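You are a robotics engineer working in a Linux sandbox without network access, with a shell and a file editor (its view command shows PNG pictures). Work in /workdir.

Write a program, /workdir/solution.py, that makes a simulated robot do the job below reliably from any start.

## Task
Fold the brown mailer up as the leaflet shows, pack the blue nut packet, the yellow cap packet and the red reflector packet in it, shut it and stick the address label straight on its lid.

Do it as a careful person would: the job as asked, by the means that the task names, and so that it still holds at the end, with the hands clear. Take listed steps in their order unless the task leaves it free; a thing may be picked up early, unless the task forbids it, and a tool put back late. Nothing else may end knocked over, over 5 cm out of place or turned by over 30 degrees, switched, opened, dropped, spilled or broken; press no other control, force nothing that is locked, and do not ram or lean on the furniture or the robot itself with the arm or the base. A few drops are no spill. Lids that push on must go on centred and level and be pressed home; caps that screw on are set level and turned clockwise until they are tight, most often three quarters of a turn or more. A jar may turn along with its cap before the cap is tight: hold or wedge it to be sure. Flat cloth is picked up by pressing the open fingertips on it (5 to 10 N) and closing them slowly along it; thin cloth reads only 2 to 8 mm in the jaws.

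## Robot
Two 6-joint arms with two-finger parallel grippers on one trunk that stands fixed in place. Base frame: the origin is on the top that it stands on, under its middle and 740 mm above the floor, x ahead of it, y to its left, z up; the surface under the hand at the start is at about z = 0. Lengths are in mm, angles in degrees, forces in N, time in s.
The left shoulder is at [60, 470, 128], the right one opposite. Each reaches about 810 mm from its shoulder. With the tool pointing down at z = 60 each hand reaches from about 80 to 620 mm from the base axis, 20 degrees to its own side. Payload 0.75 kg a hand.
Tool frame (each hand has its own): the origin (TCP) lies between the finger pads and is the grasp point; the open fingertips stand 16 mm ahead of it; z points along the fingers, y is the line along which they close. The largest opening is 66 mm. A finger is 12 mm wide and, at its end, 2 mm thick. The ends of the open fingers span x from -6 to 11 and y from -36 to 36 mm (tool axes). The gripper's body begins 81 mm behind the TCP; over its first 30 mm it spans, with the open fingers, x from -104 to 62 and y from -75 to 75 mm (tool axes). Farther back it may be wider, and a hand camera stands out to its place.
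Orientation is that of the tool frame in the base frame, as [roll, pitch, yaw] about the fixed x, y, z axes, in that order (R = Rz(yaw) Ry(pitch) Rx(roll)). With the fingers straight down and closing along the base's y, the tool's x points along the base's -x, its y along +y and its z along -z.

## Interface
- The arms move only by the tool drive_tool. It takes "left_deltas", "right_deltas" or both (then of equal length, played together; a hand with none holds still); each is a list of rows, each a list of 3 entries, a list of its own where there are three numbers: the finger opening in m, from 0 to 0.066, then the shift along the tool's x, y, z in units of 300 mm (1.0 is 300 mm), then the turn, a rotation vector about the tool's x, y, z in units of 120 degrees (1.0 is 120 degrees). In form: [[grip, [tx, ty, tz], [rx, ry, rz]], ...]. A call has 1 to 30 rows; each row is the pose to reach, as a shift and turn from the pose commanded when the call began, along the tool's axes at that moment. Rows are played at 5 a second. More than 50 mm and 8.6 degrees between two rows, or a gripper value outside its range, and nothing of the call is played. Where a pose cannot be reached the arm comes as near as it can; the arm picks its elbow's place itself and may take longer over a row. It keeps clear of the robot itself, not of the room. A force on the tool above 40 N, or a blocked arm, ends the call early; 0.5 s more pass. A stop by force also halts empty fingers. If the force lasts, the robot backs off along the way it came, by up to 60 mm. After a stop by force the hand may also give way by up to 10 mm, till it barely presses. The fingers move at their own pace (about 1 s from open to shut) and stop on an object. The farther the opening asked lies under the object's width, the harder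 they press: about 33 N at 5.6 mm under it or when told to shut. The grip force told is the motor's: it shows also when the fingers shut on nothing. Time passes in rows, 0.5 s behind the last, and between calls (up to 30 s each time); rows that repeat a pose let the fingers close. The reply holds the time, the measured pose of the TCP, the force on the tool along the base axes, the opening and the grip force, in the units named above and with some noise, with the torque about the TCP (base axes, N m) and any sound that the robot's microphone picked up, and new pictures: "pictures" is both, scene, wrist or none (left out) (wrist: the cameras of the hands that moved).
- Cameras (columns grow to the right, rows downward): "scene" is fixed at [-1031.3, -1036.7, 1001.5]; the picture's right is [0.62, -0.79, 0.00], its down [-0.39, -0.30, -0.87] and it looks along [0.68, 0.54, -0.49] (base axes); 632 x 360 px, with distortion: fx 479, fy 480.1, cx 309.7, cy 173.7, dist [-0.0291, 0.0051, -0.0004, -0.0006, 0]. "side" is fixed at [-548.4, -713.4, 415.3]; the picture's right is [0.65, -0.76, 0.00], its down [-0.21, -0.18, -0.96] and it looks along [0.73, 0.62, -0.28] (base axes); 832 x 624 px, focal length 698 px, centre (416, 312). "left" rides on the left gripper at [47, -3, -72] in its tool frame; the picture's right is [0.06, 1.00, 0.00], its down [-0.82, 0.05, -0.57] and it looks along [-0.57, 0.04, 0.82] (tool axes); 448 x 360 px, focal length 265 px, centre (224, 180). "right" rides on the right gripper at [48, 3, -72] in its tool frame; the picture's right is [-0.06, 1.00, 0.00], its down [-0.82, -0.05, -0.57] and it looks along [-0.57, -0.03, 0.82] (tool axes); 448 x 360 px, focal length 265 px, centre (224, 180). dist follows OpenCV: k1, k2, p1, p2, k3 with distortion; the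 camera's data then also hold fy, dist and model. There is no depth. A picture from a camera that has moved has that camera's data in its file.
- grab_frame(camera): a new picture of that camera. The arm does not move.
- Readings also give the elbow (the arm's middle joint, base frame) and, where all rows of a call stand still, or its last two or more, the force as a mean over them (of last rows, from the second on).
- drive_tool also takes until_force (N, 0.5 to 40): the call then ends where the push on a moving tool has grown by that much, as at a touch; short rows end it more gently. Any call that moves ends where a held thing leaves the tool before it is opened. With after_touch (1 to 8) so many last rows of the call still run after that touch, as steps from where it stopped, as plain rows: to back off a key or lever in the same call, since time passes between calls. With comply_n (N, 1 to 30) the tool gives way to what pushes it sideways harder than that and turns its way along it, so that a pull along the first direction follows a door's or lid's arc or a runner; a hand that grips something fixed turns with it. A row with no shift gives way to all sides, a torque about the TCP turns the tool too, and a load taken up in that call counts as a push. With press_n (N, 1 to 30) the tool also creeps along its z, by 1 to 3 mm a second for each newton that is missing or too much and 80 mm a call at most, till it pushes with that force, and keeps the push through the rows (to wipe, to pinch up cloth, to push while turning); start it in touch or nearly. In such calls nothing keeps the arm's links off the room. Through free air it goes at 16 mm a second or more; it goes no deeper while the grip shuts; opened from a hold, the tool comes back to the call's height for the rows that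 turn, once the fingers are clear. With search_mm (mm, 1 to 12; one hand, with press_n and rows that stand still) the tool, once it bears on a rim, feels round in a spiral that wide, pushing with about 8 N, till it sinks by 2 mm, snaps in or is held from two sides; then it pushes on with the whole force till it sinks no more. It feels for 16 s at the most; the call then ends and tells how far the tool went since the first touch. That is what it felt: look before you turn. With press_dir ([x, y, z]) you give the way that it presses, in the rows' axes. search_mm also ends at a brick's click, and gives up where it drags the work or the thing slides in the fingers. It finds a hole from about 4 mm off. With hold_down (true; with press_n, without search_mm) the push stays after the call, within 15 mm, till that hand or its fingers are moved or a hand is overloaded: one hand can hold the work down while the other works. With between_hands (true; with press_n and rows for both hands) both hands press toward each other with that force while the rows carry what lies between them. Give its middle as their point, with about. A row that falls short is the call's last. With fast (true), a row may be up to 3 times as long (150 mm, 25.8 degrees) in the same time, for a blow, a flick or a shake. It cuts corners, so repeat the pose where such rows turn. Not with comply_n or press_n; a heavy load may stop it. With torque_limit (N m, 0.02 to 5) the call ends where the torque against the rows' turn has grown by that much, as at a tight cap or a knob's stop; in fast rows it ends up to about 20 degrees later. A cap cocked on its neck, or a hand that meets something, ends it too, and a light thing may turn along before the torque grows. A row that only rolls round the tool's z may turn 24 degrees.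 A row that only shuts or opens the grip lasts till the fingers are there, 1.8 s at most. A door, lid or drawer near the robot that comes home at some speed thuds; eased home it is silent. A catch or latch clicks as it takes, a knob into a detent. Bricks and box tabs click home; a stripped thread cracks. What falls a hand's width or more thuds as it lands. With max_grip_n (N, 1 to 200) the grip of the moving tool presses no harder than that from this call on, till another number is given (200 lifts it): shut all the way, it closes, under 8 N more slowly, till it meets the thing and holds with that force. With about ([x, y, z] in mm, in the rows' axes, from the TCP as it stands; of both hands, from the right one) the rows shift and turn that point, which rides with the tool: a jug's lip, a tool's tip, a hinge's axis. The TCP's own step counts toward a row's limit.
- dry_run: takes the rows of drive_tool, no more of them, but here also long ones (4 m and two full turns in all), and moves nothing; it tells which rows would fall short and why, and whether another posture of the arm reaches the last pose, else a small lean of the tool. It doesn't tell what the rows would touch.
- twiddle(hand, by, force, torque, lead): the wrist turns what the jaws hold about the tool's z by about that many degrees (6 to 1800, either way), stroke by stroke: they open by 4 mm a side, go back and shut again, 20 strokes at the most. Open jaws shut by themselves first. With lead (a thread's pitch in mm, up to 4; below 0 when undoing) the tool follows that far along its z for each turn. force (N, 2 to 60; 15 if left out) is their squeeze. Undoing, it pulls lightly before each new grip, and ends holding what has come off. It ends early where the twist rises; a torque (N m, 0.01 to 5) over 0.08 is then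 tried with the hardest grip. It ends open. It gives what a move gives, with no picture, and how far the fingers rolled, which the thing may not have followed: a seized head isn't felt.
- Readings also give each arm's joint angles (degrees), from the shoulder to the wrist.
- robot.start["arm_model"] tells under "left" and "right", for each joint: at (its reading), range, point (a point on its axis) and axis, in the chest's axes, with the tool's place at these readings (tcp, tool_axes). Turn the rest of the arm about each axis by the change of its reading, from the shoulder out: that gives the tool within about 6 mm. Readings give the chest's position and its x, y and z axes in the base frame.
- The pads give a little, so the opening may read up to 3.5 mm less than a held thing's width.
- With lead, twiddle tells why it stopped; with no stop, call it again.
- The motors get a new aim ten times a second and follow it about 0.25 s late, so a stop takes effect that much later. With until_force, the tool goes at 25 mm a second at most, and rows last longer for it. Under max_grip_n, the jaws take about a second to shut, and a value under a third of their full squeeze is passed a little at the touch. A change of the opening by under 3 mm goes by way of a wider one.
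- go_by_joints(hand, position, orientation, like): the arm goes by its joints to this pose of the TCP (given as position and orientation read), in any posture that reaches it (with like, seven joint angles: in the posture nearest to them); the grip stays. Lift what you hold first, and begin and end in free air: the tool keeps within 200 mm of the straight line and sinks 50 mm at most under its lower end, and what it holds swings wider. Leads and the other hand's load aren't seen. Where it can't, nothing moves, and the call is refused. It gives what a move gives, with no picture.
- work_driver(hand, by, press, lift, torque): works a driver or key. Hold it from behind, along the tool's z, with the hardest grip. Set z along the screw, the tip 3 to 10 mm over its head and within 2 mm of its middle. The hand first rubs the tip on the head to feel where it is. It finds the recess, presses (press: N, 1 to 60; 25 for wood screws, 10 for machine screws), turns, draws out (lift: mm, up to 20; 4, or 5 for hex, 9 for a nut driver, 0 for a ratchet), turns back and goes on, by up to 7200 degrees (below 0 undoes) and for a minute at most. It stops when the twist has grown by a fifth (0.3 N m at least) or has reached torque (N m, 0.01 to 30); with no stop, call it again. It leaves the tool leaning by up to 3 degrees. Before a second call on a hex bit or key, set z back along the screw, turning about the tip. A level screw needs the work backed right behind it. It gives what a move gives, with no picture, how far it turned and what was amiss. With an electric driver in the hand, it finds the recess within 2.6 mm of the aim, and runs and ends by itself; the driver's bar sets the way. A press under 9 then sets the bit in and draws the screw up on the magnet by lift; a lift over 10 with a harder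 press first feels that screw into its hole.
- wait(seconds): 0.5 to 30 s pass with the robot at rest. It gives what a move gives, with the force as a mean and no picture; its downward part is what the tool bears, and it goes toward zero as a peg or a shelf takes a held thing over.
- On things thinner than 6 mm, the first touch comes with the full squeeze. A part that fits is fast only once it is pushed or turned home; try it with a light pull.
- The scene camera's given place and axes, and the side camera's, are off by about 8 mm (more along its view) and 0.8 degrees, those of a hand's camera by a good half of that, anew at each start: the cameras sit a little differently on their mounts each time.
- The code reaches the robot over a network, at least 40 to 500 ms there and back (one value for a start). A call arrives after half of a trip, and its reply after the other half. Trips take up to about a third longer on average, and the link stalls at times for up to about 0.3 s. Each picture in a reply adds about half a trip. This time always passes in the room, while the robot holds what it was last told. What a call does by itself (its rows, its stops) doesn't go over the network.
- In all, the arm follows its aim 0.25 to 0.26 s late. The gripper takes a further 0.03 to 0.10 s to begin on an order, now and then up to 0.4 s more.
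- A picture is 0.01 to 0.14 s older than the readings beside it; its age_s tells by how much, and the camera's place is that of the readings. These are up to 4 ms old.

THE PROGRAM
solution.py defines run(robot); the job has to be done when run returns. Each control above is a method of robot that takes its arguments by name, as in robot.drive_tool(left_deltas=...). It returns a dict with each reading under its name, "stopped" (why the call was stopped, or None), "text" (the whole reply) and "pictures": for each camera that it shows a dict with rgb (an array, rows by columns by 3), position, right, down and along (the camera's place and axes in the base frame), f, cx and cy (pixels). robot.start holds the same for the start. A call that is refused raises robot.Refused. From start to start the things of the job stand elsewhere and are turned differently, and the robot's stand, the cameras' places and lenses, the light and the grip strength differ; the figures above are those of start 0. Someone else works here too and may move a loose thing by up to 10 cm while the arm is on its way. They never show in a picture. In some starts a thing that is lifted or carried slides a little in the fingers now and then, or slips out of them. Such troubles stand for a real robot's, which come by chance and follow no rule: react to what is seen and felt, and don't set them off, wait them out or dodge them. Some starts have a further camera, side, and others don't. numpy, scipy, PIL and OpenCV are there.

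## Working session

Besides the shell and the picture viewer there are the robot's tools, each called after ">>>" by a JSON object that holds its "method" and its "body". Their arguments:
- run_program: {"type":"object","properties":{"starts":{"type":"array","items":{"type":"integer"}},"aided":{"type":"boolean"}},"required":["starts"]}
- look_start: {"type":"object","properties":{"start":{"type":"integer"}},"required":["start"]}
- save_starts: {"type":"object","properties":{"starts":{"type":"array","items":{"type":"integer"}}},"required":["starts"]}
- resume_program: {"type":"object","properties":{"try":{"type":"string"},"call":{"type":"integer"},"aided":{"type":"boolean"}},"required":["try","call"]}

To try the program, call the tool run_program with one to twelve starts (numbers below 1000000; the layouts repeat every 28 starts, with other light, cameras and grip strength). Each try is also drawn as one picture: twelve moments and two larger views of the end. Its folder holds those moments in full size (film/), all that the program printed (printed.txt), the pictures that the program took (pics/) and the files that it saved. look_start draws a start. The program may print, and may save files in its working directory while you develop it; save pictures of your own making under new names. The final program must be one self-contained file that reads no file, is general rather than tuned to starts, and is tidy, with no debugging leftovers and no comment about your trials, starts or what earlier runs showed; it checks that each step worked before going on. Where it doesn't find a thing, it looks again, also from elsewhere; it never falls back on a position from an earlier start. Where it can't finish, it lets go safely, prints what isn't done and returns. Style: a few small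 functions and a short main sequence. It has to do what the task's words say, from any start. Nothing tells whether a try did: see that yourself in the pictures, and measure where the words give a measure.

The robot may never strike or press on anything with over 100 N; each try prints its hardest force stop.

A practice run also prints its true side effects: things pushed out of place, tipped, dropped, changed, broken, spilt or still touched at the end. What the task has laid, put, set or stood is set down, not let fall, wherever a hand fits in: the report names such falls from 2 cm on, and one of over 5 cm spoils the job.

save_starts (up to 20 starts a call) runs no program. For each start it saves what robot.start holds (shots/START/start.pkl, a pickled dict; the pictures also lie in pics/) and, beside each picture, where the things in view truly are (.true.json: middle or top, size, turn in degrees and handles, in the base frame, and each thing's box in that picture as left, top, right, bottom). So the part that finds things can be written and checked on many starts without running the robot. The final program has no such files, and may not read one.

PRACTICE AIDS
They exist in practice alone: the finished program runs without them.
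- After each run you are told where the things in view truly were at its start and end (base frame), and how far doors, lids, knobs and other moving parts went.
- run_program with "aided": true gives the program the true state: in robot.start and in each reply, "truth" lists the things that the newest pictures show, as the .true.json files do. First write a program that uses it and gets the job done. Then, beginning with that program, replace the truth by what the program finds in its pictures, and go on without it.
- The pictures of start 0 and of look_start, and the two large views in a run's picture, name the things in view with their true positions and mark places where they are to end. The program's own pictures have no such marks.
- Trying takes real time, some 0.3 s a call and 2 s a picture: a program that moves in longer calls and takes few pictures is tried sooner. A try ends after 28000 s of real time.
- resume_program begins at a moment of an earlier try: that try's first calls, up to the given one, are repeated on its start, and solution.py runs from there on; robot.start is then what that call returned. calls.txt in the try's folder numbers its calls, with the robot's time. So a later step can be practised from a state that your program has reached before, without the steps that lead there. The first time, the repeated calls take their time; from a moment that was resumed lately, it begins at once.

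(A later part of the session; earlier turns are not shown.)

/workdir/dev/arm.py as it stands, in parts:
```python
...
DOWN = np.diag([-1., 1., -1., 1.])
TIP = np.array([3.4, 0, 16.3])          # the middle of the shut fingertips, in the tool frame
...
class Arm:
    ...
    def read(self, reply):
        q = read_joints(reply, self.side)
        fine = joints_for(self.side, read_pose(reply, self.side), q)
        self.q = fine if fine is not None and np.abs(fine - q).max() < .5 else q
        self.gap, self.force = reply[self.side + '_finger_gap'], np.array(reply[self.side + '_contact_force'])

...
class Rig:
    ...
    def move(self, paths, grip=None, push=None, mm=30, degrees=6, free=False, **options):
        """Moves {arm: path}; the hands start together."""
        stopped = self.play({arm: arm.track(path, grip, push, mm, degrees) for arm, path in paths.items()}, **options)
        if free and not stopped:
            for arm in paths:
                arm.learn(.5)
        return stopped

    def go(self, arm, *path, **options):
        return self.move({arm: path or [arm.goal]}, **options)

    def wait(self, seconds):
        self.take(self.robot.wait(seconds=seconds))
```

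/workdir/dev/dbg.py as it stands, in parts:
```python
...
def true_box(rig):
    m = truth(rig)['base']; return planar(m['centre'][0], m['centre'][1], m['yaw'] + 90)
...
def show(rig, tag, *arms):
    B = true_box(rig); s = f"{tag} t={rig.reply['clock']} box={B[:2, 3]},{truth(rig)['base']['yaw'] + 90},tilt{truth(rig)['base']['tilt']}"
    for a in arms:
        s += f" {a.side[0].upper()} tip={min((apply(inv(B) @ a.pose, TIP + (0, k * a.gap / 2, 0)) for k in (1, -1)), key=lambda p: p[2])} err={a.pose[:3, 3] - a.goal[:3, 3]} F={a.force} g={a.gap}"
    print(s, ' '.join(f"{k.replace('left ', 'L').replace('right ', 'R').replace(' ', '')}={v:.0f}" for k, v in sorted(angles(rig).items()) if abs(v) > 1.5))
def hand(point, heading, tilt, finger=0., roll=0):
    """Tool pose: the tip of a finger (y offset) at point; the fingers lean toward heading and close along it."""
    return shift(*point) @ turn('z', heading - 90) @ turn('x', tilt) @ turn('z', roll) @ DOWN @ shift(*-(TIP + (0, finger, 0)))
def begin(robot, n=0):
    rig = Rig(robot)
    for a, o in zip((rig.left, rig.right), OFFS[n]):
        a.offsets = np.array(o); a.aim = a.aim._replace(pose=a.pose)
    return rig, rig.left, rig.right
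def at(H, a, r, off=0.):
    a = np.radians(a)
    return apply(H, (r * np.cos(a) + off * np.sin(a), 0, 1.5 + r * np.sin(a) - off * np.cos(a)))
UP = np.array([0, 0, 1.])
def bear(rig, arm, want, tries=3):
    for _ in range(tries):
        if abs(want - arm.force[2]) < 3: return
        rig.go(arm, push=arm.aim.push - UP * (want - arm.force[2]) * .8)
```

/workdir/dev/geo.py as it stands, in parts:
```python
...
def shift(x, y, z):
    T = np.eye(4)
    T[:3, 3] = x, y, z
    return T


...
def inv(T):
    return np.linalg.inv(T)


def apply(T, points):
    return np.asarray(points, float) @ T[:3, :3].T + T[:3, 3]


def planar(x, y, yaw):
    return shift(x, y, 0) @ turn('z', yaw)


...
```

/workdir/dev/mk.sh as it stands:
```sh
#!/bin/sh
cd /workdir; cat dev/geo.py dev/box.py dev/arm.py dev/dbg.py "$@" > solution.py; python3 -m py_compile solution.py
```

>>> {"method": "run_program", "body": {"starts": [0], "aided": true}}

```text
start 0: the program crashed; ended at 87 s after 47 calls; force stops 0; side effects: none; picture: runs/016_start0/film.png
truly, at the start (base frame, mm): brown mailer middle [102.0, 191.0, 2.0], turned -83.0 degrees; blue nut packet middle [17.0, -185.0, 20.0], turned 3.0 degrees; brown mailer inside top [106.0, 192.0, 3.0], turned -83.0 degrees; yellow cap packet middle [28.0, -265.0, 20.0], turned 7.0 degrees; red reflector packet middle [120.0, -217.0, 20.0], turned -83.0 degrees; address label middle [217.0, -209.0, 87.0], turned -85.0 degrees; brown mailer right lid wing middle [284.0, 103.0, 2.0], turned to 0.0 degrees (shut 90.0, open 0.0); brown mailer right back ear middle [200.0, 82.0, 2.0], turned to 0.0 degrees (shut 90.0, open 0.0); brown mailer right inner wall middle [124.0, -1.0, 2.0], turned to 0.0 degrees (shut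 90.0, open 0.0); label feeder middle [260.0, -206.0, 49.0], turned -85.0 degrees; brown mailer right wall top middle [120.0, 31.0, 2.0], turned to 0.0 degrees (shut 90.0, open 0.0); brown mailer right outer wall middle [116.0, 64.0, 2.0], turned to -0.0 degrees (shut 90.0, open 0.0); brown mailer lid middle [271.0, 211.0, 2.0], turned to -0.0 degrees (shut 90.0, open 0.0); mailer leaflet middle [520.0, 153.0, 133.0], turned -94.0 degrees; brown mailer back wall middle [187.0, 201.0, 2.0], turned to -0.0 degrees (shut 90.0, open 0.0); brown mailer tuck flap middle [351.0, 220.0, 2.0], turned to -0.0 degrees (shut 90.0, open 0.0)
truly, at the end (base frame, mm): brown mailer middle [100.0, 191.0, 2.0], turned -83.0 degrees; blue nut packet middle [17.0, -185.0, 20.0], turned 3.0 degrees; brown mailer inside top [104.0, 192.0, 3.0], turned -83.0 degrees; yellow cap packet middle [28.0, -265.0, 20.0], turned 7.0 degrees; red reflector packet middle [120.0, -217.0, 20.0], turned -83.0 degrees; address label middle [217.0, -209.0, 87.0], turned -85.0 degrees; brown mailer right inner wall middle [123.0, -1.0, 2.0], turned to -0.0 degrees (shut 90.0, open 0.0); brown mailer right wall top middle [119.0, 31.0, 2.0], turned to -0.0 degrees (shut 90.0, open 0.0); brown mailer right outer wall middle [115.0, 64.0, 2.0], turned to 0.0 degrees (shut 90.0, open 0.0); brown mailer right front ear middle [30.0, 62.0, 2.0], turned to 0.0 degrees (shut 90.0, open 0.0); brown mailer right back ear middle [198.0, 82.0, 2.0], turned to 0.0 degrees (shut 90.0, open 0.0); spares board middle [150.0, -215.0, 6.0], turned -85.0 degrees; label feeder middle [260.0, -206.0, 49.0], turned -85.0 degrees; brown mailer right lid wing middle [283.0, 103.0, 2.0], turned to 0.1 degrees (shut 90.0, open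 0.0); brown mailer front wall middle [15.0, 181.0, 2.0], turned to 0.0 degrees (shut 90.0, open 0.0); brown mailer back wall middle [186.0, 201.0, 2.0], turned to 0.1 degrees (shut 90.0, open 0.0)
truly, parts that move: brown mailer right lid wing turns from 90 (shut) to 0 (open) degrees: 0 at the start, 0 to 0.1 on the way, 0.1 at the end; brown mailer right back ear turns from 90 (shut) to 0 (open) degrees: 0 at the start, 0 to 0 on the way, 0 at the end; brown mailer right inner wall turns from 90 (shut) to 0 (open) degrees: 0 at the start, 0 to 0 on the way, -0 at the end; brown mailer right wall top turns from 90 (shut) to 0 (open) degrees: 0 at the start, 0 to 0 on the way, -0 at the end; brown mailer right outer wall turns from 90 (shut) to 0 (open) degrees: -0 at the start, -0 to -0 on the way, 0 at the end; brown mailer lid turns from 90 (shut) to 0 (open) degrees: -0 at the start, -0.2 to -0 on the way, -0.2 at the end; brown mailer back wall turns from 90 (shut) to 0 (open) degrees: -0 at the start, -0 to 0.1 on the way, 0.1 at the end; brown mailer tuck flap turns from 90 (shut) to 0 (open) degrees: -0 at the start, -0 to 14.5 on the way, 0.2 at the end
2.1] F=[ 0.1  0.  20.4] g=47.0 
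   tips [ 4.1  0.   3.5 51.1 -0.2  2.2] 13.5 [  0.    0.  -20.2]
roll1 t=44.7 box=[102. 191.],7.0,tilt0 L tip=[277.2  -0.4   3.5] err=[3.  0.3 2.2] F=[ 3.6 -1.3 15.8] g=47.0 tuck=3
   tips [ 4.2 -0.1  3.8 51.2 -0.3  3.5] 13.2 [  0.    0.  -20.2]
rel t=51.4 box=[100. 191.],7.0,tilt0 L tip=[292.5   0.2   5.3] err=[ 1.5  0.6 -2. ] F=[ 0.4 -0.1 -2.3] g=66.0 
near t=57.8 box=[100. 191.],7.0,tilt0 L tip=[  -1.  -227.4   14.9] err=[-0.8 -0.9  9.9] F=[-0.3 -1.   1.2] g=66.0 
   tips [-2.2 -0.6 18.1 63.7 -1.  14.9] 0.1 [0. 0. 0.]
press t=62.5 box=[100. 191.],7.0,tilt0 L tip=[  -1.3 -226.4   13. ] err=[-1.2 -0.  14.1] F=[-0.3  0.   0.7] g=66.0 
   tips [-3.2 -0.8 16.4 62.7 -1.3 13. ] 0.1 [  0.    0.  -66.4]
close t=68.6 box=[100. 191.],7.0,tilt0 L tip=[  -0.7 -209.8   11.4] err=[-0.8  0.9 11.6] F=[ 0.3 -0.2 -0.3] g=40.1 
   tips [ 6.  -0.3 13.3 46.1 -0.7 11.4] 0.0 [   0.    0. -120.]
roll1 t=69.7 box=[100. 191.],7.0,tilt0 L tip=[  -1.7 -208.2   12.6] err=[-1.9  2.2 11.7] F=[ 1.  -4.8 -2.1] g=40.1 
   tips [ 4.5 -1.2 13.9 44.5 -1.7 12.6] 0.1 [   0.    0. -120.]
rel t=84.5 box=[100. 191.],7.0,tilt0 L tip=[   1.  -201.3  160.1] err=[  4.2 -34.1 161. ] F=[ 0.3 -1.2 -1.9] g=66.0 
Traceback (most recent call last):
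  File "solution.py", line 368, in run
    rig.go(L, span(2.5, 66, z=8), mm=12, free=True, pictures='wrist'); show(rig, 'near', L); tips()
    ~~~~~~^^^^^^^^^^^^^^^^^^^^^^^^^^^^^^^^^^^^^^^^^^^^^^^^^^^^^^^^^^^
  File "solution.py", line 322, in go
    return self.move({arm: path or [arm.goal]}, **options)
           ~~~~~~~~~^^^^^^^^^^^^^^^^^^^^^^^^^^^^^^^^^^^^^^
  File "solution.py", line 315, in move
    stopped = self.play({arm: arm.track(path, grip, push, mm, degrees) for arm, path in paths.items()}, **options)
  File "solution.py", line 292, in play
    stopped = self.take(self.robot.drive_tool(pictures=pictures if last else 'none', **rows, **options))['stopped']
                        ~~~~~~~~~~~~~~~~~~~~~^^^^^^^^^^^^^^^^^^^^^^^^^^^^^^^^^^^^^^^^^^^^^^^^^^^^^^^^^^
Refused: row 1 steps farther than a row can; nothing moved
```

```bash
cd /workdir; cat runs/016_start0/printed.txt | cut -c1-300 | head -50
```

```text
near t=8.5 box=[102. 191.],7.0,tilt0 L tip=[288.3  -0.8   7.6] err=[ 0.4 -0.6  2.5] F=[ 0.5 -0.2  2.4] g=66.0 
   tips [-2.7 -0.9 10.5 63.3 -0.8  7.6] 0.1 [0. 0. 0.]
press t=11.0 box=[102. 191.],7.0,tilt0 L tip=[288.1  -0.6   1.2] err=[ 0.3 -0.4  1.9] F=[-4.1  0.9 23.3] g=65.5 
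   tips [-2.4 -0.6  3.7 63.1 -0.6  1.2] 0.0 [  0.   0. -16.]
close t=14.5 box=[103. 192.],7.0,tilt0 L tip=[276.9  -1.5   1.7] err=[ 1.4 -0.3  1.7] F=[ 1.8 -0.9 24.1] g=54.0 
   tips [-0.9 -0.5  3.3 53.  -0.6  1.7] 9.1 [  0.    0.  -24.6]
roll1 t=15.6 box=[103. 192.],7.0,tilt0 L tip=[277.   -1.4   3. ] err=[ 1.6 -0.2  1.8] F=[ 4.5 -3.1 16.4] g=54.0 
   tips [-0.9 -0.4  3.5 53.1 -0.5  3. ] 8.9 [  0.    0.  -24.6]
roll-0.5 t=19.0 box=[103. 192.],7.0,tilt0 L tip=[222.8  -1.5   3.6] err=[ 1.4 -0.4  1.9] F=[ 3.3 -1.7 18. ] g=54.0 tuck=3
   tips [-1.1 -0.7  3.6 52.9 -0.7  4.5] 8.6 [  0.    0.  -26.1]
roll-2 t=21.2 box=[103. 192.],7.0,tilt0 L tip=[222.8  -1.4   3.6] err=[ 1.2 -0.3  1.9] F=[ 4.7 -1.9 21. ] g=54.0 tuck=5
   tips [-1.1 -0.5  3.6 52.8 -0.6  6.1] 8.8 [  0.    0.  -29.3]
roll-4 t=22.5 box=[103. 192.],7.0,tilt0 L tip=[222.9  -1.5   3.6] err=[ 1.4 -0.4  1.7] F=[ 3.8 -2.2 19.6] g=53.8 tuck=6
   tips [-1.  -0.6  3.6 52.7 -0.7  7.6] 8.8 [  0.    0.  -29.3]
roll-7 t=23.8 box=[103. 192.],7.0,tilt0 L tip=[223.   -1.3   3.6] err=[ 1.5 -0.2  1.8] F=[ 3.3 -1.3 21.4] g=53.8 tuck=10
   tips [-0.8 -0.4  3.6 52.5 -0.5 10.6] 7.4 [  0.    0.  -29.3]
roll-12 t=25.3 box=[103. 192.],7.0,tilt0 L tip=[223.   -1.5   3.8] err=[ 1.4 -0.4  1.7] F=[ 2.2 -2.3 20.2] g=53.5 tuck=14
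   tips [-0.9 -0.6  3.8 51.4 -0.6 15. ] 7.5 [  0.    0.  -29.3]
roll-20 t=28.1 box=[103. 192.],7.0,tilt0 L tip=[222.9  -1.2   4.1] err=[-5.  -0.8 -0.6] F=[-1.9 -0.3 17.5] g=39.6 
   tips [-1.  -0.3  4.1 36.3 -0.4 17.5] 0.1 [  0.    0.  -29.3]
rel t=32.9 box=[103. 191.],7.0,tilt0 L tip=[220.9  -2.6   9.8] err=[-0.  -2.8  2.1] F=[-1.1  1.6 -0.1] g=66.0 
near t=36.6 box=[103. 191.],7.0,tilt0 L tip=[287.2  -1.4   6. ] err=[-0.5 -1.4  1. ] F=[-0.1 -0.7  1.2] g=66.0 
   tips [-3.7 -1.3  9.2 62.2 -1.4  6. ] 0.0 [0. 0. 0.]
press t=38.9 box=[103. 191.],7.0,tilt0 L tip=[287.9  -0.3   1.1] err=[ 0.2 -0.2  1.7] F=[-2.3 -0.4 24.6] g=65.3 
   tips [-2.3 -0.3  3.4 62.9 -0.3  1.1] 0.0 [  0.   0. -16.]
close t=43.7 box=[102. 191.],7.0,tilt0 L tip=[277.1  -0.3   2.2] err=[2.9 0.4 2.1] F=[ 0.1  0.  20.4] g=47.0 
   tips [ 4.1  0.   3.5 51.1 -0.2  2.2] 13.5 [  0.    0.  -20.2]
roll1 t=44.7 box=[102. 191.],7.0,tilt0 L tip=[277.2  -0.4   3.5] err=[3.  0.3 2.2] F=[ 3.6 -1.3 15.8] g=47.0 tuck=3
   tips [ 4.2 -0.1  3.8 51.2 -0.3  3.5] 13.2 [  0.    0.  -20.2]
rel t=51.4 box=[100. 191.],7.0,tilt0 L tip=[292.5   0.2   5.3] err=[ 1.5  0.6 -2. ] F=[ 0.4 -0.1 -2.3] g=66.0 
near t=57.8 box=[100. 191.],7.0,tilt0 L tip=[  -1.  -227.4   14.9] err=[-0.8 -0.9  9.9] F=[-0.3 -1.   1.2] g=66.0 
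   tips [-2.2 -0.6 18.1 63.7 -1.  14.9] 0.1 [0. 0. 0.]
press t=62.5 box=[100. 191.],7.0,tilt0 L tip=[  -1.3 -226.4   13. ] err=[-1.2 -0.  14.1] F=[-0.3  0.   0.7] g=66.0 
   tips [-3.2 -0.8 16.4 62.7 -1.3 13. ] 0.1 [  0.    0.  -66.4]
close t=68.6 box=[100. 191.],7.0,tilt0 L tip=[  -0.7 -209.8   11.4] err=[-0.8  0.9 11.6] F=[ 0.3 -0.2 -0.3] g=40.1 
   tips [ 6.  -0.3 13.3 46.1 -0.7 11.4] 0.0 [   0.    0. -120.]
roll1 t=69.7 box=[100. 191.],7.0,tilt0 L tip=[  -1.7 -208.2   12.6] err=[-1.9  2.2 11.7] F=[ 1.  -4.8 -2.1] g=40.1 
   tips [ 4.5 -1.2 13.9 44.5 -1.7 12.6] 0.1 [   0.    0. -120.]
rel t=84.5 box=[100. 191.],7.0,tilt0 L tip=[   1.  -201.3  160.1] err=[  4.2 -34.1 161. ] F=[ 0.3 -1.2 -1.9] g=66.0 
Traceback (most recent call last):
  File "solution.py", line 368, in run
    rig.go(L, span(2.5, 66, z=8), mm=12, free=True, pictures='wrist'); show(rig, 'near', L); tips()
    ~~~~~~^^^^^^^^^^^^^^^^^^^^^^^^^^^^^^^^^^^^^^^^^^^^^^^^^^^^^^^^^^^
  File "solution.py", line 322, in go
    return self.move({arm: path or [arm.goal]}, **options)
           ~~~~~~~~~^^^^^^^^^^^^^^^^^^^^^^^^^^^^^^^^^^^^^^
```

```bash
cd /workdir; python3 - <<'E'
s=open('dev/dbg.py').read()
s=s.replace("rig.go(arm, push=arm.aim.push - UP * (want - arm.force[2]) * .8)","rig.go(arm, push=np.r_[arm.aim.push[:2], max(arm.aim.push[2] - (want - arm.force[2]) * .8, -want - 15)])")
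s=s.replace("={v:.0f}","={v:.1f}")
open('dev/dbg.py','w').write(s)
E
cat > dev/e7.py <<'E'
def run(robot):
    rig, L, R = begin(robot)
    def tips(): print('   tips', apply(inv(H) @ L.pose, [TIP + (0, s * k * L.gap / 2, 0) for k in (1, -1)]).ravel(), rig.reply[L.side + '_gripper_force'], L.aim.push[2], (H[:3, :3].T @ rig.reply['left_torque'])[1].round(2))
    def span(tilt, g, x=-4., z=2.): return H @ hand((x, 0, z), 180, tilt, finger=s * g / 2, roll=90 - 90 * s)
    def pinch(a, depth=10): return H @ hand(at(np.eye(4), a, depth), 180, 90 - a, roll=90 - 90 * s)
    rig.go(L, shift(250, 100, 220) @ DOWN)
    for crease, length, s in (((225, 0, 0), 52, -1), ((182, 87, 90), 50, -1)):
        B = true_box(rig); H = B @ planar(*crease); g = length + 4
        rig.go(L, shift(0, 0, 80) @ L.goal, span(2.5, 66, z=80), span(2.5, 66, z=20), free=True, grip=g + 6)
        rig.go(L, span(2.5, g + 6, z=8), mm=12, free=True, pictures='wrist'); show(rig, 'near', L); tips()
        L.bearing = 28 * s
        rig.go(L, span(2.5, g + 6), (span(2.5, g + 6), -20 * UP), mm=3); bear(rig, L, 25); show(rig, 'press', L); tips()
        rig.go(L, *[span(2.5, g)] * 6, grip=40, max_grip_n=11); show(rig, 'close', L); tips()
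        rig.go(L, span(4.5, g)); show(rig, 'deepen', L); tips()
        for a in (0, -5, -10, -15, -20, -25, -35, -50):
            rig.go(L, span(a, g), degrees=2); show(rig, f'roll{a}', L); tips(); bear(rig, L, 25)
            if L.gap < length - 3: break
        ok = L.gap >= length - 3
        rig.go(L, *[span(a, 66)] * 3, (span(a, 66), 0 * UP), span(a * .6, 66, z=8), grip=66, max_grip_n=200); show(rig, 'rel', L)
        L.bearing = 0
        if ok:
            rig.go(L, span(0, 66, z=8), (span(0, 66), -10 * UP)); show(rig, 'straddle', L)
            for g in (45, 38, 31, 24, 17):
                rig.go(L, *[span(0, g)] * 3, grip=g); show(rig, 'closing', L); tips()
            rig.go(L, *[span(0, 66)] * 3, (span(0, 66), 0 * UP), span(0, 66, z=20), grip=66); show(rig, 'open', L)
            for top in (90, 110, 130):
                B = true_box(rig); H = B @ planar(*crease)
                rig.go(L, *[(pinch(90, 20), 0 * UP)] * 6, grip=0)
                rig.go(L, *[pinch(a, 20) for a in range(90, top + 1, 5)]); show(rig, f'fold{top}', L)
                rig.go(L, *[pinch(top - 15, 30)] * 5, grip=66); show(rig, f'open{top}', L)
            rig.go(L, pinch(90, 90), pictures='wrist'); show(rig, 'off', L)
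    rig.wait(25); show(rig, 'wait')
E
dev/mk.sh dev/e7.py
```

```text
(no output)
```

>>> {"method": "run_program", "body": {"starts": [0], "aided": true}}

```text
start 0: the program ran to its end; ended at 73 s after 24 calls; force stops 1, the hardest at 44 N; side effects: none; picture: runs/017_start0/film.png
truly, at the start (base frame, mm): brown mailer middle [102.0, 191.0, 2.0], turned -83.0 degrees; blue nut packet middle [17.0, -185.0, 20.0], turned 3.0 degrees; brown mailer inside top [106.0, 192.0, 3.0], turned -83.0 degrees; yellow cap packet middle [28.0, -265.0, 20.0], turned 7.0 degrees; red reflector packet middle [120.0, -217.0, 20.0], turned -83.0 degrees; address label middle [217.0, -209.0, 87.0], turned -85.0 degrees; brown mailer right lid wing middle [284.0, 103.0, 2.0], turned to 0.0 degrees (shut 90.0, open 0.0); brown mailer right back ear middle [200.0, 82.0, 2.0], turned to 0.0 degrees (shut 90.0, open 0.0); brown mailer right inner wall middle [124.0, -1.0, 2.0], turned to 0.0 degrees (shut 90.0, open 0.0); label feeder middle [260.0, -206.0, 49.0], turned -85.0 degrees; brown mailer right wall top middle [120.0, 31.0, 2.0], turned to 0.0 degrees (shut 90.0, open 0.0); brown mailer right outer wall middle [116.0, 64.0, 2.0], turned to -0.0 degrees (shut 90.0, open 0.0); brown mailer lid middle [271.0, 211.0, 2.0], turned to -0.0 degrees (shut 90.0, open 0.0); mailer leaflet middle [520.0, 153.0, 133.0], turned -94.0 degrees; brown mailer back wall middle [187.0, 201.0, 2.0], turned to -0.0 degrees (shut 90.0, open 0.0); brown mailer tuck flap middle [351.0, 220.0, 2.0], turned to -0.0 degrees (shut 90.0, open 0.0)
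truly, at the end (base frame, mm): brown mailer middle [94.0, 185.0, 2.0], turned -84.0 degrees; blue nut packet middle [17.0, -185.0, 20.0], turned 3.0 degrees; brown mailer inside top [98.0, 186.0, 3.0], turned -84.0 degrees; yellow cap packet middle [28.0, -265.0, 20.0], turned 7.0 degrees; red reflector packet middle [120.0, -217.0, 20.0], turned -83.0 degrees; address label middle [217.0, -209.0, 87.0], turned -85.0 degrees; brown mailer left lid wing middle [252.0, 312.0, 2.0], turned to 0.0 degrees (shut 90.0, open 0.0); brown mailer left back ear middle [164.0, 314.0, 2.0], turned to 0.2 degrees (shut 90.0, open 0.0); brown mailer lid middle [263.0, 204.0, 2.0], turned to 0.0 degrees (shut 90.0, open 0.0); brown mailer tuck flap middle [343.0, 213.0, 2.0], turned to 0.2 degrees (shut 90.0, open 0.0); brown mailer back wall middle [179.0, 195.0, 2.0], turned to -0.0 degrees (shut 90.0, open 0.0); brown mailer left outer wall middle [79.0, 312.0, 2.0], turned to 0.0 degrees (shut 90.0, open 0.0); brown mailer left wall top middle [76.0, 345.0, 2.0], turned to -0.0 degrees (shut 90.0, open 0.0); brown mailer left inner wall middle [72.0, 377.0, 2.0], turned to -0.0 degrees (shut 90.0, open 0.0); brown mailer right lid wing middle [276.0, 96.0, 2.0], turned to 0.1 degrees (shut 90.0, open 0.0); brown mailer right back ear middle [191.0, 76.0, 2.0], turned to 0.0 degrees (shut 90.0, open 0.0)
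truly, parts that move: brown mailer right lid wing turns from 90 (shut) to 0 (open) degrees: 0 at the start, 0 to 0.1 on the way, 0.1 at the end; brown mailer right back ear turns from 90 (shut) to 0 (open) degrees: 0 at the start, 0 to 0 on the way, 0 at the end; brown mailer right inner wall turns from 90 (shut) to 0 (open) degrees: 0 at the start, 0 to 0 on the way, 0 at the end; brown mailer right wall top turns from 90 (shut) to 0 (open) degrees: 0 at the start, 0 to 0 on the way, 0 at the end; brown mailer right outer wall turns from 90 (shut) to 0 (open) degrees: -0 at the start, -0 to -0 on the way, 0 at the end; brown mailer lid turns from 90 (shut) to 0 (open) degrees: -0 at the start, -0.1 to -0 on the way, 0 at the end; brown mailer back wall turns from 90 (shut) to 0 (open) degrees: -0 at the start, -0 to -0 on the way, -0 at the end; brown mailer tuck flap turns from 90 (shut) to 0 (open) degrees: -0 at the start, -0 to 3.5 on the way, 0.2 at the end
near t=7.7 box=[102. 191.],7.0,tilt0 L tip=[284.   -1.3   7.5] err=[ 1.2 -1.1  2.1] F=[ 0.5 -0.2  2.4] g=61.9 
   tips [-2.9 -1.5 10.  59.  -1.3  7.5] 0.1 0.0 0.06
press t=11.5 box=[101. 191.],7.0,tilt0 L tip=[283.2  -1.    1.2] err=[-0.4 -0.8  1.7] F=[-2.1  0.6 26.9] g=61.4 
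   tips [-4.1 -0.7  3.6 57.2 -0.8  1.2] 0.1 -23.6 -0.03
close t=13.5 box=[102. 192.],7.0,tilt0 L tip=[277.2  -2.    1.4] err=[ 0.5 -0.8  1.7] F=[ 4.4 -2.9 16.2] g=55.7 
   tips [-3.4 -0.9  3.5 52.3 -1.   1.4] 8.8 -23.6 0.6
deepen t=15.2 box=[102. 191.],7.0,tilt0 L tip=[277.3  -1.1   1.3] err=[6.4 0.2 2.9] F=[ 3.7 -1.5 15.1] g=43.4 
   tips [ 9.  -0.3  4.  52.3 -1.1  1.3] 4.6 -23.6 -0.25
roll0 t=16.6 box=[100. 188.],8.0,tilt0 L tip=[235.6  -0.7   4.2] err=[4.9 1.4 2.3] F=[ 6.7 -2.5 14.4] g=41.8 tuck=3.5
   tips [ 8.3  0.7  4.2 50.1  0.7  4.5] 5.0 -23.6 0.52
rel t=22.6 box=[ 94. 188.],8.0,tilt0 L tip=[294.8  -4.2   7.6] err=[-0.3 -0.9 -0.2] F=[-0.2 -0.9 -3. ] g=66.0 
near t=29.1 box=[ 94. 188.],8.0,tilt0 L tip=[182.  142.    5.9] err=[-0.  -0.9  0.7] F=[ 1.3 -0.5  1.6] g=60.0 
   tips [-5.   0.3  8.9 55.   0.   5.9] 0.1 0.0 -0.11
press t=33.7 box=[ 94. 188.],8.0,tilt0 L tip=[181.7 141.7   0.6] err=[-0.3 -1.3  1.3] F=[-3.9  3.3 22.7] g=60.0 
   tips [-5.2  0.4  3.3 54.7  0.3  0.6] 0.3 -13.679999999999998 -0.07
close t=35.8 box=[ 94. 189.],8.0,tilt0 L tip=[181.8 135.2   0.6] err=[-0.1 -0.7  1.1] F=[-7.4  8.2 24.3] g=53.8 
   tips [-4.6  0.2  3.2 49.2  0.   0.6] 9.7 -13.679999999999998 0.66
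stopped in row 1 (left hand): the force on the tool passed its limit at 44 N (the readings are from after the stop); the commanded pose is now the measured one
deepen t=37.5 box=[ 94. 188.],8.0,tilt0 L tip=[182.1 136.    0.8] err=[0. 0. 0.] F=[0.  0.9 6.4] g=46.1 
   tips [ 3.1  0.1  4.1 49.  -0.1  0.8] 0.1 0.0 -0.18
roll0 t=39.6 box=[ 94. 186.],7.0,tilt0 L tip=[182.2 132.1   4.6] err=[ 2.4 -2.5  2.7] F=[-2.1  1.5 -0.1] g=39.6 
   tips [ 0.3 -2.2  4.8 39.9 -2.2  4.6] 0.0 0.0 0.03
rel t=47.3 box=[ 94. 185.],6.0,tilt0 L tip=[179.4 156.7   9.5] err=[ 2.4 -1.2  1.8] F=[-0.3 -0.2 -2.9] g=66.0 
wait t=73.2 box=[ 94. 185.],6.0,tilt0
```

```bash
cd /workdir; cat runs/017_start0/printed.txt | cut -c1-300 | head -60
```

```text
near t=7.7 box=[102. 191.],7.0,tilt0 L tip=[284.   -1.3   7.5] err=[ 1.2 -1.1  2.1] F=[ 0.5 -0.2  2.4] g=61.9 
   tips [-2.9 -1.5 10.  59.  -1.3  7.5] 0.1 0.0 0.06
press t=11.5 box=[101. 191.],7.0,tilt0 L tip=[283.2  -1.    1.2] err=[-0.4 -0.8  1.7] F=[-2.1  0.6 26.9] g=61.4 
   tips [-4.1 -0.7  3.6 57.2 -0.8  1.2] 0.1 -23.6 -0.03
close t=13.5 box=[102. 192.],7.0,tilt0 L tip=[277.2  -2.    1.4] err=[ 0.5 -0.8  1.7] F=[ 4.4 -2.9 16.2] g=55.7 
   tips [-3.4 -0.9  3.5 52.3 -1.   1.4] 8.8 -23.6 0.6
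deepen t=15.2 box=[102. 191.],7.0,tilt0 L tip=[277.3  -1.1   1.3] err=[6.4 0.2 2.9] F=[ 3.7 -1.5 15.1] g=43.4 
   tips [ 9.  -0.3  4.  52.3 -1.1  1.3] 4.6 -23.6 -0.25
roll0 t=16.6 box=[100. 188.],8.0,tilt0 L tip=[235.6  -0.7   4.2] err=[4.9 1.4 2.3] F=[ 6.7 -2.5 14.4] g=41.8 tuck=3.5
   tips [ 8.3  0.7  4.2 50.1  0.7  4.5] 5.0 -23.6 0.52
rel t=22.6 box=[ 94. 188.],8.0,tilt0 L tip=[294.8  -4.2   7.6] err=[-0.3 -0.9 -0.2] F=[-0.2 -0.9 -3. ] g=66.0 
near t=29.1 box=[ 94. 188.],8.0,tilt0 L tip=[182.  142.    5.9] err=[-0.  -0.9  0.7] F=[ 1.3 -0.5  1.6] g=60.0 
   tips [-5.   0.3  8.9 55.   0.   5.9] 0.1 0.0 -0.11
press t=33.7 box=[ 94. 188.],8.0,tilt0 L tip=[181.7 141.7   0.6] err=[-0.3 -1.3  1.3] F=[-3.9  3.3 22.7] g=60.0 
   tips [-5.2  0.4  3.3 54.7  0.3  0.6] 0.3 -13.679999999999998 -0.07
close t=35.8 box=[ 94. 189.],8.0,tilt0 L tip=[181.8 135.2   0.6] err=[-0.1 -0.7  1.1] F=[-7.4  8.2 24.3] g=53.8 
   tips [-4.6  0.2  3.2 49.2  0.   0.6] 9.7 -13.679999999999998 0.66
stopped in row 1 (left hand): the force on the tool passed its limit at 44 N (the readings are from after the stop); the commanded pose is now the measured one
deepen t=37.5 box=[ 94. 188.],8.0,tilt0 L tip=[182.1 136.    0.8] err=[0. 0. 0.] F=[0.  0.9 6.4] g=46.1 
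   tips [ 3.1  0.1  4.1 49.  -0.1  0.8] 0.1 0.0 -0.18
roll0 t=39.6 box=[ 94. 186.],7.0,tilt0 L tip=[182.2 132.1   4.6] err=[ 2.4 -2.5  2.7] F=[-2.1  1.5 -0.1] g=39.6 
   tips [ 0.3 -2.2  4.8 39.9 -2.2  4.6] 0.0 0.0 0.03
rel t=47.3 box=[ 94. 185.],6.0,tilt0 L tip=[179.4 156.7   9.5] err=[ 2.4 -1.2  1.8] F=[-0.3 -0.2 -2.9] g=66.0 
wait t=73.2 box=[ 94. 185.],6.0,tilt0 
```

```bash
cd /workdir; python3 - <<'E'
s=open('dev/e7.py').read()
s=s.replace("        rig.go(L, span(4.5, g)); show(rig, 'deepen', L); tips()\n","")
s=s.replace("span(2.5,","span(1.6,").replace("(((225, 0, 0), 52, -1), ((182, 87, 90), 50, -1))","(((182, 87, 90), 50, -1), ((225, 0, 0), 52, -1))")
s=s.replace("max_grip_n=11","max_grip_n=12")
open('dev/e7.py','w').write(s)
E
dev/mk.sh dev/e7.py
```

```text
(no output)
```

>>> {"method": "run_program", "body": {"starts": [0], "aided": true}}

```text
start 0: the program ran to its end; ended at 85 s after 31 calls; force stops 1, the hardest at 44 N; side effects: none; picture: runs/018_start0/film.png
truly, at the start (base frame, mm): brown mailer middle [102.0, 191.0, 2.0], turned -83.0 degrees; blue nut packet middle [17.0, -185.0, 20.0], turned 3.0 degrees; brown mailer inside top [106.0, 192.0, 3.0], turned -83.0 degrees; yellow cap packet middle [28.0, -265.0, 20.0], turned 7.0 degrees; red reflector packet middle [120.0, -217.0, 20.0], turned -83.0 degrees; address label middle [217.0, -209.0, 87.0], turned -85.0 degrees; brown mailer right lid wing middle [284.0, 103.0, 2.0], turned to 0.0 degrees (shut 90.0, open 0.0); brown mailer right back ear middle [200.0, 82.0, 2.0], turned to 0.0 degrees (shut 90.0, open 0.0); brown mailer right inner wall middle [124.0, -1.0, 2.0], turned to 0.0 degrees (shut 90.0, open 0.0); label feeder middle [260.0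, -206.0, 49.0], turned -85.0 degrees; brown mailer right wall top middle [120.0, 31.0, 2.0], turned to 0.0 degrees (shut 90.0, open 0.0); brown mailer right outer wall middle [116.0, 64.0, 2.0], turned to -0.0 degrees (shut 90.0, open 0.0); brown mailer lid middle [271.0, 211.0, 2.0], turned to -0.0 degrees (shut 90.0, open 0.0); mailer leaflet middle [520.0, 153.0, 133.0], turned -94.0 degrees; brown mailer back wall middle [187.0, 201.0, 2.0], turned to -0.0 degrees (shut 90.0, open 0.0); brown mailer tuck flap middle [351.0, 220.0, 2.0], turned to -0.0 degrees (shut 90.0, open 0.0)
truly, at the end (base frame, mm): brown mailer middle [103.0, 192.0, 2.0], turned -83.0 degrees; blue nut packet middle [17.0, -185.0, 20.0], turned 3.0 degrees; brown mailer inside top [107.0, 192.0, 3.0], turned -83.0 degrees; yellow cap packet middle [28.0, -265.0, 20.0], turned 7.0 degrees; red reflector packet middle [120.0, -217.0, 20.0], turned -83.0 degrees; address label middle [217.0, -209.0, 87.0], turned -85.0 degrees; brown mailer tuck flap middle [352.0, 221.0, 2.0], turned to 0.3 degrees (shut 90.0, open 0.0); brown mailer lid middle [272.0, 212.0, 2.0], turned to -0.0 degrees (shut 90.0, open 0.0); brown mailer right lid wing middle [285.0, 104.0, 2.0], turned to 0.1 degrees (shut 90.0, open 0.0); brown mailer left lid wing middle [260.0, 319.0, 7.0], turned to 14.7 degrees (shut 90.0, open 0.0); brown mailer back wall middle [188.0, 202.0, 2.0], turned to 0.0 degrees (shut 90.0, open 0.0); mailer leaflet middle [520.0, 153.0, 133.0], turned -94.0 degrees; brown mailer right back ear middle [201.0, 83.0, 2.0], turned to -0.0 degrees (shut 90.0, open 0.0); brown mailer left back ear middle [172.0, 321.0, 2.0], turned to 0.3 degrees (shut 90.0, open 0.0); brown mailer right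 outer wall middle [118.0, 65.0, 2.0], turned to 0.0 degrees (shut 90.0, open 0.0); brown mailer left outer wall middle [87.0, 319.0, 2.0], turned to 0.1 degrees (shut 90.0, open 0.0)
truly, parts that move: brown mailer right lid wing turns from 90 (shut) to 0 (open) degrees: 0 at the start, 0 to 0.1 on the way, 0.1 at the end; brown mailer right back ear turns from 90 (shut) to 0 (open) degrees: 0 at the start, 0 to 0 on the way, -0 at the end; brown mailer right inner wall turns from 90 (shut) to 0 (open) degrees: 0 at the start, 0 to 0 on the way, 0 at the end; brown mailer right wall top turns from 90 (shut) to 0 (open) degrees: 0 at the start, 0 to 0 on the way, 0 at the end; brown mailer right outer wall turns from 90 (shut) to 0 (open) degrees: -0 at the start, -0 to -0 on the way, 0 at the end; brown mailer lid turns from 90 (shut) to 0 (open) degrees: -0 at the start, -0.1 to -0 on the way, -0 at the end; brown mailer back wall turns from 90 (shut) to 0 (open) degrees: -0 at the start, -0 to -0 on the way, 0 at the end; brown mailer tuck flap turns from 90 (shut) to 0 (open) degrees: -0 at the start, -0 to 12.6 on the way, 0.3 at the end
-27.439999999999998 0.66
roll-20 t=22.9 box=[102. 191.],7.0,tilt0 L tip=[180.8  82.1   3.7] err=[-0.9 -1.7  1.3] F=[-4.4  4.8 25.7] g=52.3 Lwing=23.4
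   tips [-4.9  1.2  3.7 44.3  0.9 21.3] 9.9 -27.439999999999998 0.62
roll-25 t=24.4 box=[102. 191.],7.0,tilt0 L tip=[181.   82.1   4. ] err=[-0.6 -1.8  1.4] F=[-5.8  4.1 28.9] g=51.8 Lwing=28.8
   tips [-4.9  1.   4.  42.2  0.7 25.6] 10.0 -27.439999999999998 0.61
roll-35 t=27.4 box=[102. 191.],7.0,tilt0 L tip=[180.8  83.2   4.3] err=[-1.  -1.3  1.2] F=[-4.3  3.7 23.8] g=50.2 Lwing=39.0
   tips [-3.8  1.2  4.3 37.5  1.1 32.8] 7.7 -24.32 0.38
roll-50 t=29.8 box=[102. 192.],7.0,tilt0 L tip=[181.2  84.5   4.9] err=[-0.3 -2.3 -3.1] F=[-1.9  2.2 15. ] g=38.4 Lwing=14.7
   tips [-1.6  0.7  4.9 23.5  0.6 34. ] 0.1 -24.32 0.1
stopped in row 2 (left hand): the force on the tool passed its limit at 44 N (the readings are from after the stop); the commanded pose is now the measured one
rel t=32.2 box=[102. 192.],7.0,tilt0 L tip=[180.8  86.4   6.1] err=[0. 0. 0.] F=[-1.7  2.5  0.7] g=46.8 Lwing=14.7
near t=38.8 box=[102. 192.],7.0,tilt0 L tip=[283.4  -0.8   8. ] err=[ 0.6 -0.8  1.6] F=[ 0.8 -1.2  1.8] g=61.7 Lwing=14.7
   tips [-3.3 -0.8  9.4 58.4 -0.8  8. ] 0.0 0.0 0.09
press t=41.5 box=[102. 192.],7.0,tilt0 L tip=[283.8  -0.8   1.8] err=[ 0.9 -0.6  1.5] F=[-0.8 -0.2 22.6] g=61.9 Lwing=14.7
   tips [-3.1 -0.7  3.5 58.8 -0.8  1.8] 0.6 -20.0 0.74
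close t=43.5 box=[102. 192.],7.0,tilt0 L tip=[276.7  -0.7   2.4] err=[ 0.1 -0.6  1.8] F=[ 1.8 -1.4 16.5] g=55.2 Lwing=14.7
   tips [-3.5 -0.6  3.6 51.7 -0.7  2.4] 9.6 -20.0 0.59
roll0 t=44.6 box=[102. 192.],7.0,tilt0 L tip=[221.7  -0.5   3.6] err=[ 0.2 -0.6  1.6] F=[ 2.5 -2.3 13.9] g=55.0 Lwing=14.7 tuck=2.2
   tips [-3.3 -0.5  3.6 51.7 -0.7  3.7] 9.7 -20.0 0.56
roll-5 t=51.5 box=[102. 192.],7.0,tilt0 L tip=[222.   -0.4   3.5] err=[ 0.4 -0.5  1.5] F=[ 1.7 -1.1 25.9] g=54.7 Lwing=14.7 tuck=7.4
   tips [-3.  -0.4  3.5 51.5 -0.6  8.4] 10.3 -29.92 0.91
roll-10 t=53.5 box=[102. 192.],7.0,tilt0 L tip=[221.9  -0.6   3.7] err=[ 0.2 -0.6  1.6] F=[ 4.4 -3.6 22.1] g=54.5 Lwing=14.7 tuck=12.6
   tips [-3.1 -0.6  3.7 50.5 -0.8 13.3] 10.2 -29.92 0.73
roll-15 t=55.5 box=[102. 192.],7.0,tilt0 L tip=[222.3  -0.8   3.6] err=[-6.2 -1.7 -0.6] F=[-4.5  0.1 25. ] g=39.8 Lwing=14.7
   tips [-2.7 -0.8  3.6 35.8 -1.  13.6] 0.0 -29.92 0.6
rel t=59.0 box=[103. 192.],7.0,tilt0 L tip=[221.9  -1.    8.4] err=[ 1.9 -0.9  0.4] F=[-2.2  1.7 -0.4] g=65.8 Lwing=14.7
wait t=84.9 box=[103. 192.],7.0,tilt0 Lwing=14.7
```

```bash
cd /workdir; cat runs/018_start0/printed.txt | cut -c1-300 | head -64
```

```text
near t=6.9 box=[102. 191.],7.0,tilt0 L tip=[181.6 140.6   6.4] err=[-0.2 -2.2  0.5] F=[0.1 0.2 2.4] g=60.0 
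   tips [-6.4  0.2  8.8 53.6  0.4  6.4] 0.1 0.0 -0.03
press t=9.6 box=[102. 191.],7.0,tilt0 L tip=[180.7 142.1   1.3] err=[-1.2 -1.1  1.2] F=[-1.1 -0.1 26.2] g=60.2 
   tips [-5.1  1.4  3.3 55.1  1.3  1.3] 0.7 -20.0 0.86
close t=12.2 box=[102. 191.],7.0,tilt0 L tip=[181.  135.4   1.7] err=[-0.9 -1.4  1.2] F=[-4.3  1.7 18. ] g=53.3 
   tips [-4.9  1.3  3.2 48.4  1.   1.7] 9.5 -20.0 0.54
roll0 t=13.3 box=[102. 191.],7.0,tilt0 L tip=[181.1 135.5   2.9] err=[-1.  -1.2  1.1] F=[-4.4  1.8 20.4] g=53.3 Lwing=1.7
   tips [-4.8  1.2  3.3 48.5  0.9  2.9] 9.7 -20.0 0.64
roll-5 t=16.4 box=[102. 191.],7.0,tilt0 L tip=[180.9  82.2   3.4] err=[-0.7 -1.5  1.4] F=[-1.9 -0.4 20.3] g=53.0 Lwing=7.6
   tips [-4.8  1.1  3.4 47.9  0.7  8. ] 9.9 -23.68 0.47
roll-10 t=19.5 box=[102. 191.],7.0,tilt0 L tip=[180.8  82.4   3.4] err=[-0.8 -1.4  1.3] F=[-5.1  2.9 24.1] g=52.8 Lwing=13.0
   tips [-4.6  1.2  3.4 47.4  0.8 12.6] 10.0 -27.439999999999998 0.73
roll-15 t=21.5 box=[102. 191.],7.0,tilt0 L tip=[180.8  82.1   3.6] err=[-0.8 -1.6  1.3] F=[-3.7  2.2 23.7] g=52.6 Lwing=18.0
   tips [-4.9  1.2  3.6 46.   0.8 16.9] 9.9 -27.439999999999998 0.66
roll-20 t=22.9 box=[102. 191.],7.0,tilt0 L tip=[180.8  82.1   3.7] err=[-0.9 -1.7  1.3] F=[-4.4  4.8 25.7] g=52.3 Lwing=23.4
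   tips [-4.9  1.2  3.7 44.3  0.9 21.3] 9.9 -27.439999999999998 0.62
roll-25 t=24.4 box=[102. 191.],7.0,tilt0 L tip=[181.   82.1   4. ] err=[-0.6 -1.8  1.4] F=[-5.8  4.1 28.9] g=51.8 Lwing=28.8
   tips [-4.9  1.   4.  42.2  0.7 25.6] 10.0 -27.439999999999998 0.61
roll-35 t=27.4 box=[102. 191.],7.0,tilt0 L tip=[180.8  83.2   4.3] err=[-1.  -1.3  1.2] F=[-4.3  3.7 23.8] g=50.2 Lwing=39.0
   tips [-3.8  1.2  4.3 37.5  1.1 32.8] 7.7 -24.32 0.38
roll-50 t=29.8 box=[102. 192.],7.0,tilt0 L tip=[181.2  84.5   4.9] err=[-0.3 -2.3 -3.1] F=[-1.9  2.2 15. ] g=38.4 Lwing=14.7
   tips [-1.6  0.7  4.9 23.5  0.6 34. ] 0.1 -24.32 0.1
stopped in row 2 (left hand): the force on the tool passed its limit at 44 N (the readings are from after the stop); the commanded pose is now the measured one
rel t=32.2 box=[102. 192.],7.0,tilt0 L tip=[180.8  86.4   6.1] err=[0. 0. 0.] F=[-1.7  2.5  0.7] g=46.8 Lwing=14.7
near t=38.8 box=[102. 192.],7.0,tilt0 L tip=[283.4  -0.8   8. ] err=[ 0.6 -0.8  1.6] F=[ 0.8 -1.2  1.8] g=61.7 Lwing=14.7
   tips [-3.3 -0.8  9.4 58.4 -0.8  8. ] 0.0 0.0 0.09
press t=41.5 box=[102. 192.],7.0,tilt0 L tip=[283.8  -0.8   1.8] err=[ 0.9 -0.6  1.5] F=[-0.8 -0.2 22.6] g=61.9 Lwing=14.7
   tips [-3.1 -0.7  3.5 58.8 -0.8  1.8] 0.6 -20.0 0.74
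close t=43.5 box=[102. 192.],7.0,tilt0 L tip=[276.7  -0.7   2.4] err=[ 0.1 -0.6  1.8] F=[ 1.8 -1.4 16.5] g=55.2 Lwing=14.7
   tips [-3.5 -0.6  3.6 51.7 -0.7  2.4] 9.6 -20.0 0.59
roll0 t=44.6 box=[102. 192.],7.0,tilt0 L tip=[221.7  -0.5   3.6] err=[ 0.2 -0.6  1.6] F=[ 2.5 -2.3 13.9] g=55.0 Lwing=14.7 tuck=2.2
   tips [-3.3 -0.5  3.6 51.7 -0.7  3.7] 9.7 -20.0 0.56
roll-5 t=51.5 box=[102. 192.],7.0,tilt0 L tip=[222.   -0.4   3.5] err=[ 0.4 -0.5  1.5] F=[ 1.7 -1.1 25.9] g=54.7 Lwing=14.7 tuck=7.4
   tips [-3.  -0.4  3.5 51.5 -0.6  8.4] 10.3 -29.92 0.91
roll-10 t=53.5 box=[102. 192.],7.0,tilt0 L tip=[221.9  -0.6   3.7] err=[ 0.2 -0.6  1.6] F=[ 4.4 -3.6 22.1] g=54.5 Lwing=14.7 tuck=12.6
   tips [-3.1 -0.6  3.7 50.5 -0.8 13.3] 10.2 -29.92 0.73
roll-15 t=55.5 box=[102. 192.],7.0,tilt0 L tip=[222.3  -0.8   3.6] err=[-6.2 -1.7 -0.6] F=[-4.5  0.1 25. ] g=39.8 Lwing=14.7
   tips [-2.7 -0.8  3.6 35.8 -1.  13.6] 0.0 -29.92 0.6
rel t=59.0 box=[103. 192.],7.0,tilt0 L tip=[221.9  -1.    8.4] err=[ 1.9 -0.9  0.4] F=[-2.2  1.7 -0.4] g=65.8 Lwing=14.7
wait t=84.9 box=[103. 192.],7.0,tilt0 Lwing=14.7
```

```bash
cd /workdir; cat > dev/e8.py <<'E'
def run(robot):
    rig, L, R = begin(robot)
    def tips(): print('   tips', apply(inv(H) @ L.pose, [TIP + (0, s * k * L.gap / 2, 0) for k in (1, -1)]).ravel(), rig.reply[L.side + '_gripper_force'], L.aim.push[2], (H[:3, :3].T @ rig.reply['left_torque'])[1].round(2))
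    def span(tilt, g, x=-4., z=2.): return H @ hand((x, 0, z), 180, tilt, finger=s * g / 2, roll=90 - 90 * s)
    def rear(a, r, off, tilt): return H @ hand(at(np.eye(4), a, r, off), 180, tilt, finger=-s * 33, roll=90 - 90 * s)
    rig.go(L, shift(250, 100, 220) @ DOWN)
    crease, length, s = (182, 87, 90), 50, -1
    B = true_box(rig); H = B @ planar(*crease); g = length + 4
    rig.go(L, shift(0, 0, 80) @ L.goal, span(2.5, 66, z=80), span(2.5, 66, z=20), free=True, grip=g + 6)
    rig.go(L, span(2.5, g + 6, z=8), mm=12, free=True, pictures='wrist')
    L.bearing = 28 * s
    rig.go(L, span(1.6, g + 6), (span(1.6, g + 6), -20 * UP), mm=3); bear(rig, L, 25)
    rig.go(L, *[span(1.6, g)] * 6, grip=40, max_grip_n=12); bear(rig, L, 25)
    for a in (-10, -20, -33):
        rig.go(L, span(a, g), degrees=2); show(rig, f'roll{a}', L); bear(rig, L, 25)
    for i in range(3): rig.wait(5); show(rig, 'hold')
    rig.go(L, (span(a, 66, z=6), 0 * UP), span(a, 66, z=8), span(a * .6, 66, z=8), grip=66, max_grip_n=200); show(rig, 'rel', L)
    L.bearing = 0
    hold = lambda z: B @ hand((170, -55, z), 90, 35, roll=90)
    rig.move({L: [span(0, 66, z=50), rear(10, 65, 3, 35)], R: [shift(300, -150, 250) @ DOWN, hold(60), hold(20)]}, free=True)
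    rig.go(R, hold(6), (hold(6), (0, 0, -20)), mm=4); show(rig, 'hold', R)
    last = 10
    tilt = lambda b: np.interp(b, (40, 100), (35, 0))
    rig.go(L, rear(10, 42, 3, 35), mm=6)
    for top in (50, 70, 90, 110, 130, 150):
        rig.go(L, *[rear(b, 42, 2, tilt(b)) for b in range(last, top + 1, 5)], mm=8); show(rig, f'fold{top}', L)
        last = max(top - 80, 10)
        rig.go(L, *[rear(b, 42, 2, tilt(b)) for b in range(top, last - 1, -10)], mm=10); show(rig, f'rel', L)
        rig.wait(4); show(rig, 'wait')
        if top == 90:
            rig.go(L, rear(last, 70, 2, 20), span(0, 66, z=70), span(0, 66, z=20), (span(0, 66, z=3), -8 * UP), mm=10)
            for g in (50, 44, 38, 32, 26, 20):
                rig.go(L, *[span(0, g, z=3)] * 3, grip=g); show(rig, 'closing', L); tips()
            rig.go(L, *[span(0, 66)] * 3, (span(0, 66), 0 * UP), span(0, 66, z=70), rear(last, 70, 2, 35), rear(last, 42, 2, 35), grip=66, mm=10); show(rig, 'open', L)
    rig.go(L, pictures='wrist')
    for i in range(2): rig.wait(25); show(rig, 'wait')
E
dev/mk.sh dev/e8.py
```

```text
(no output)
```

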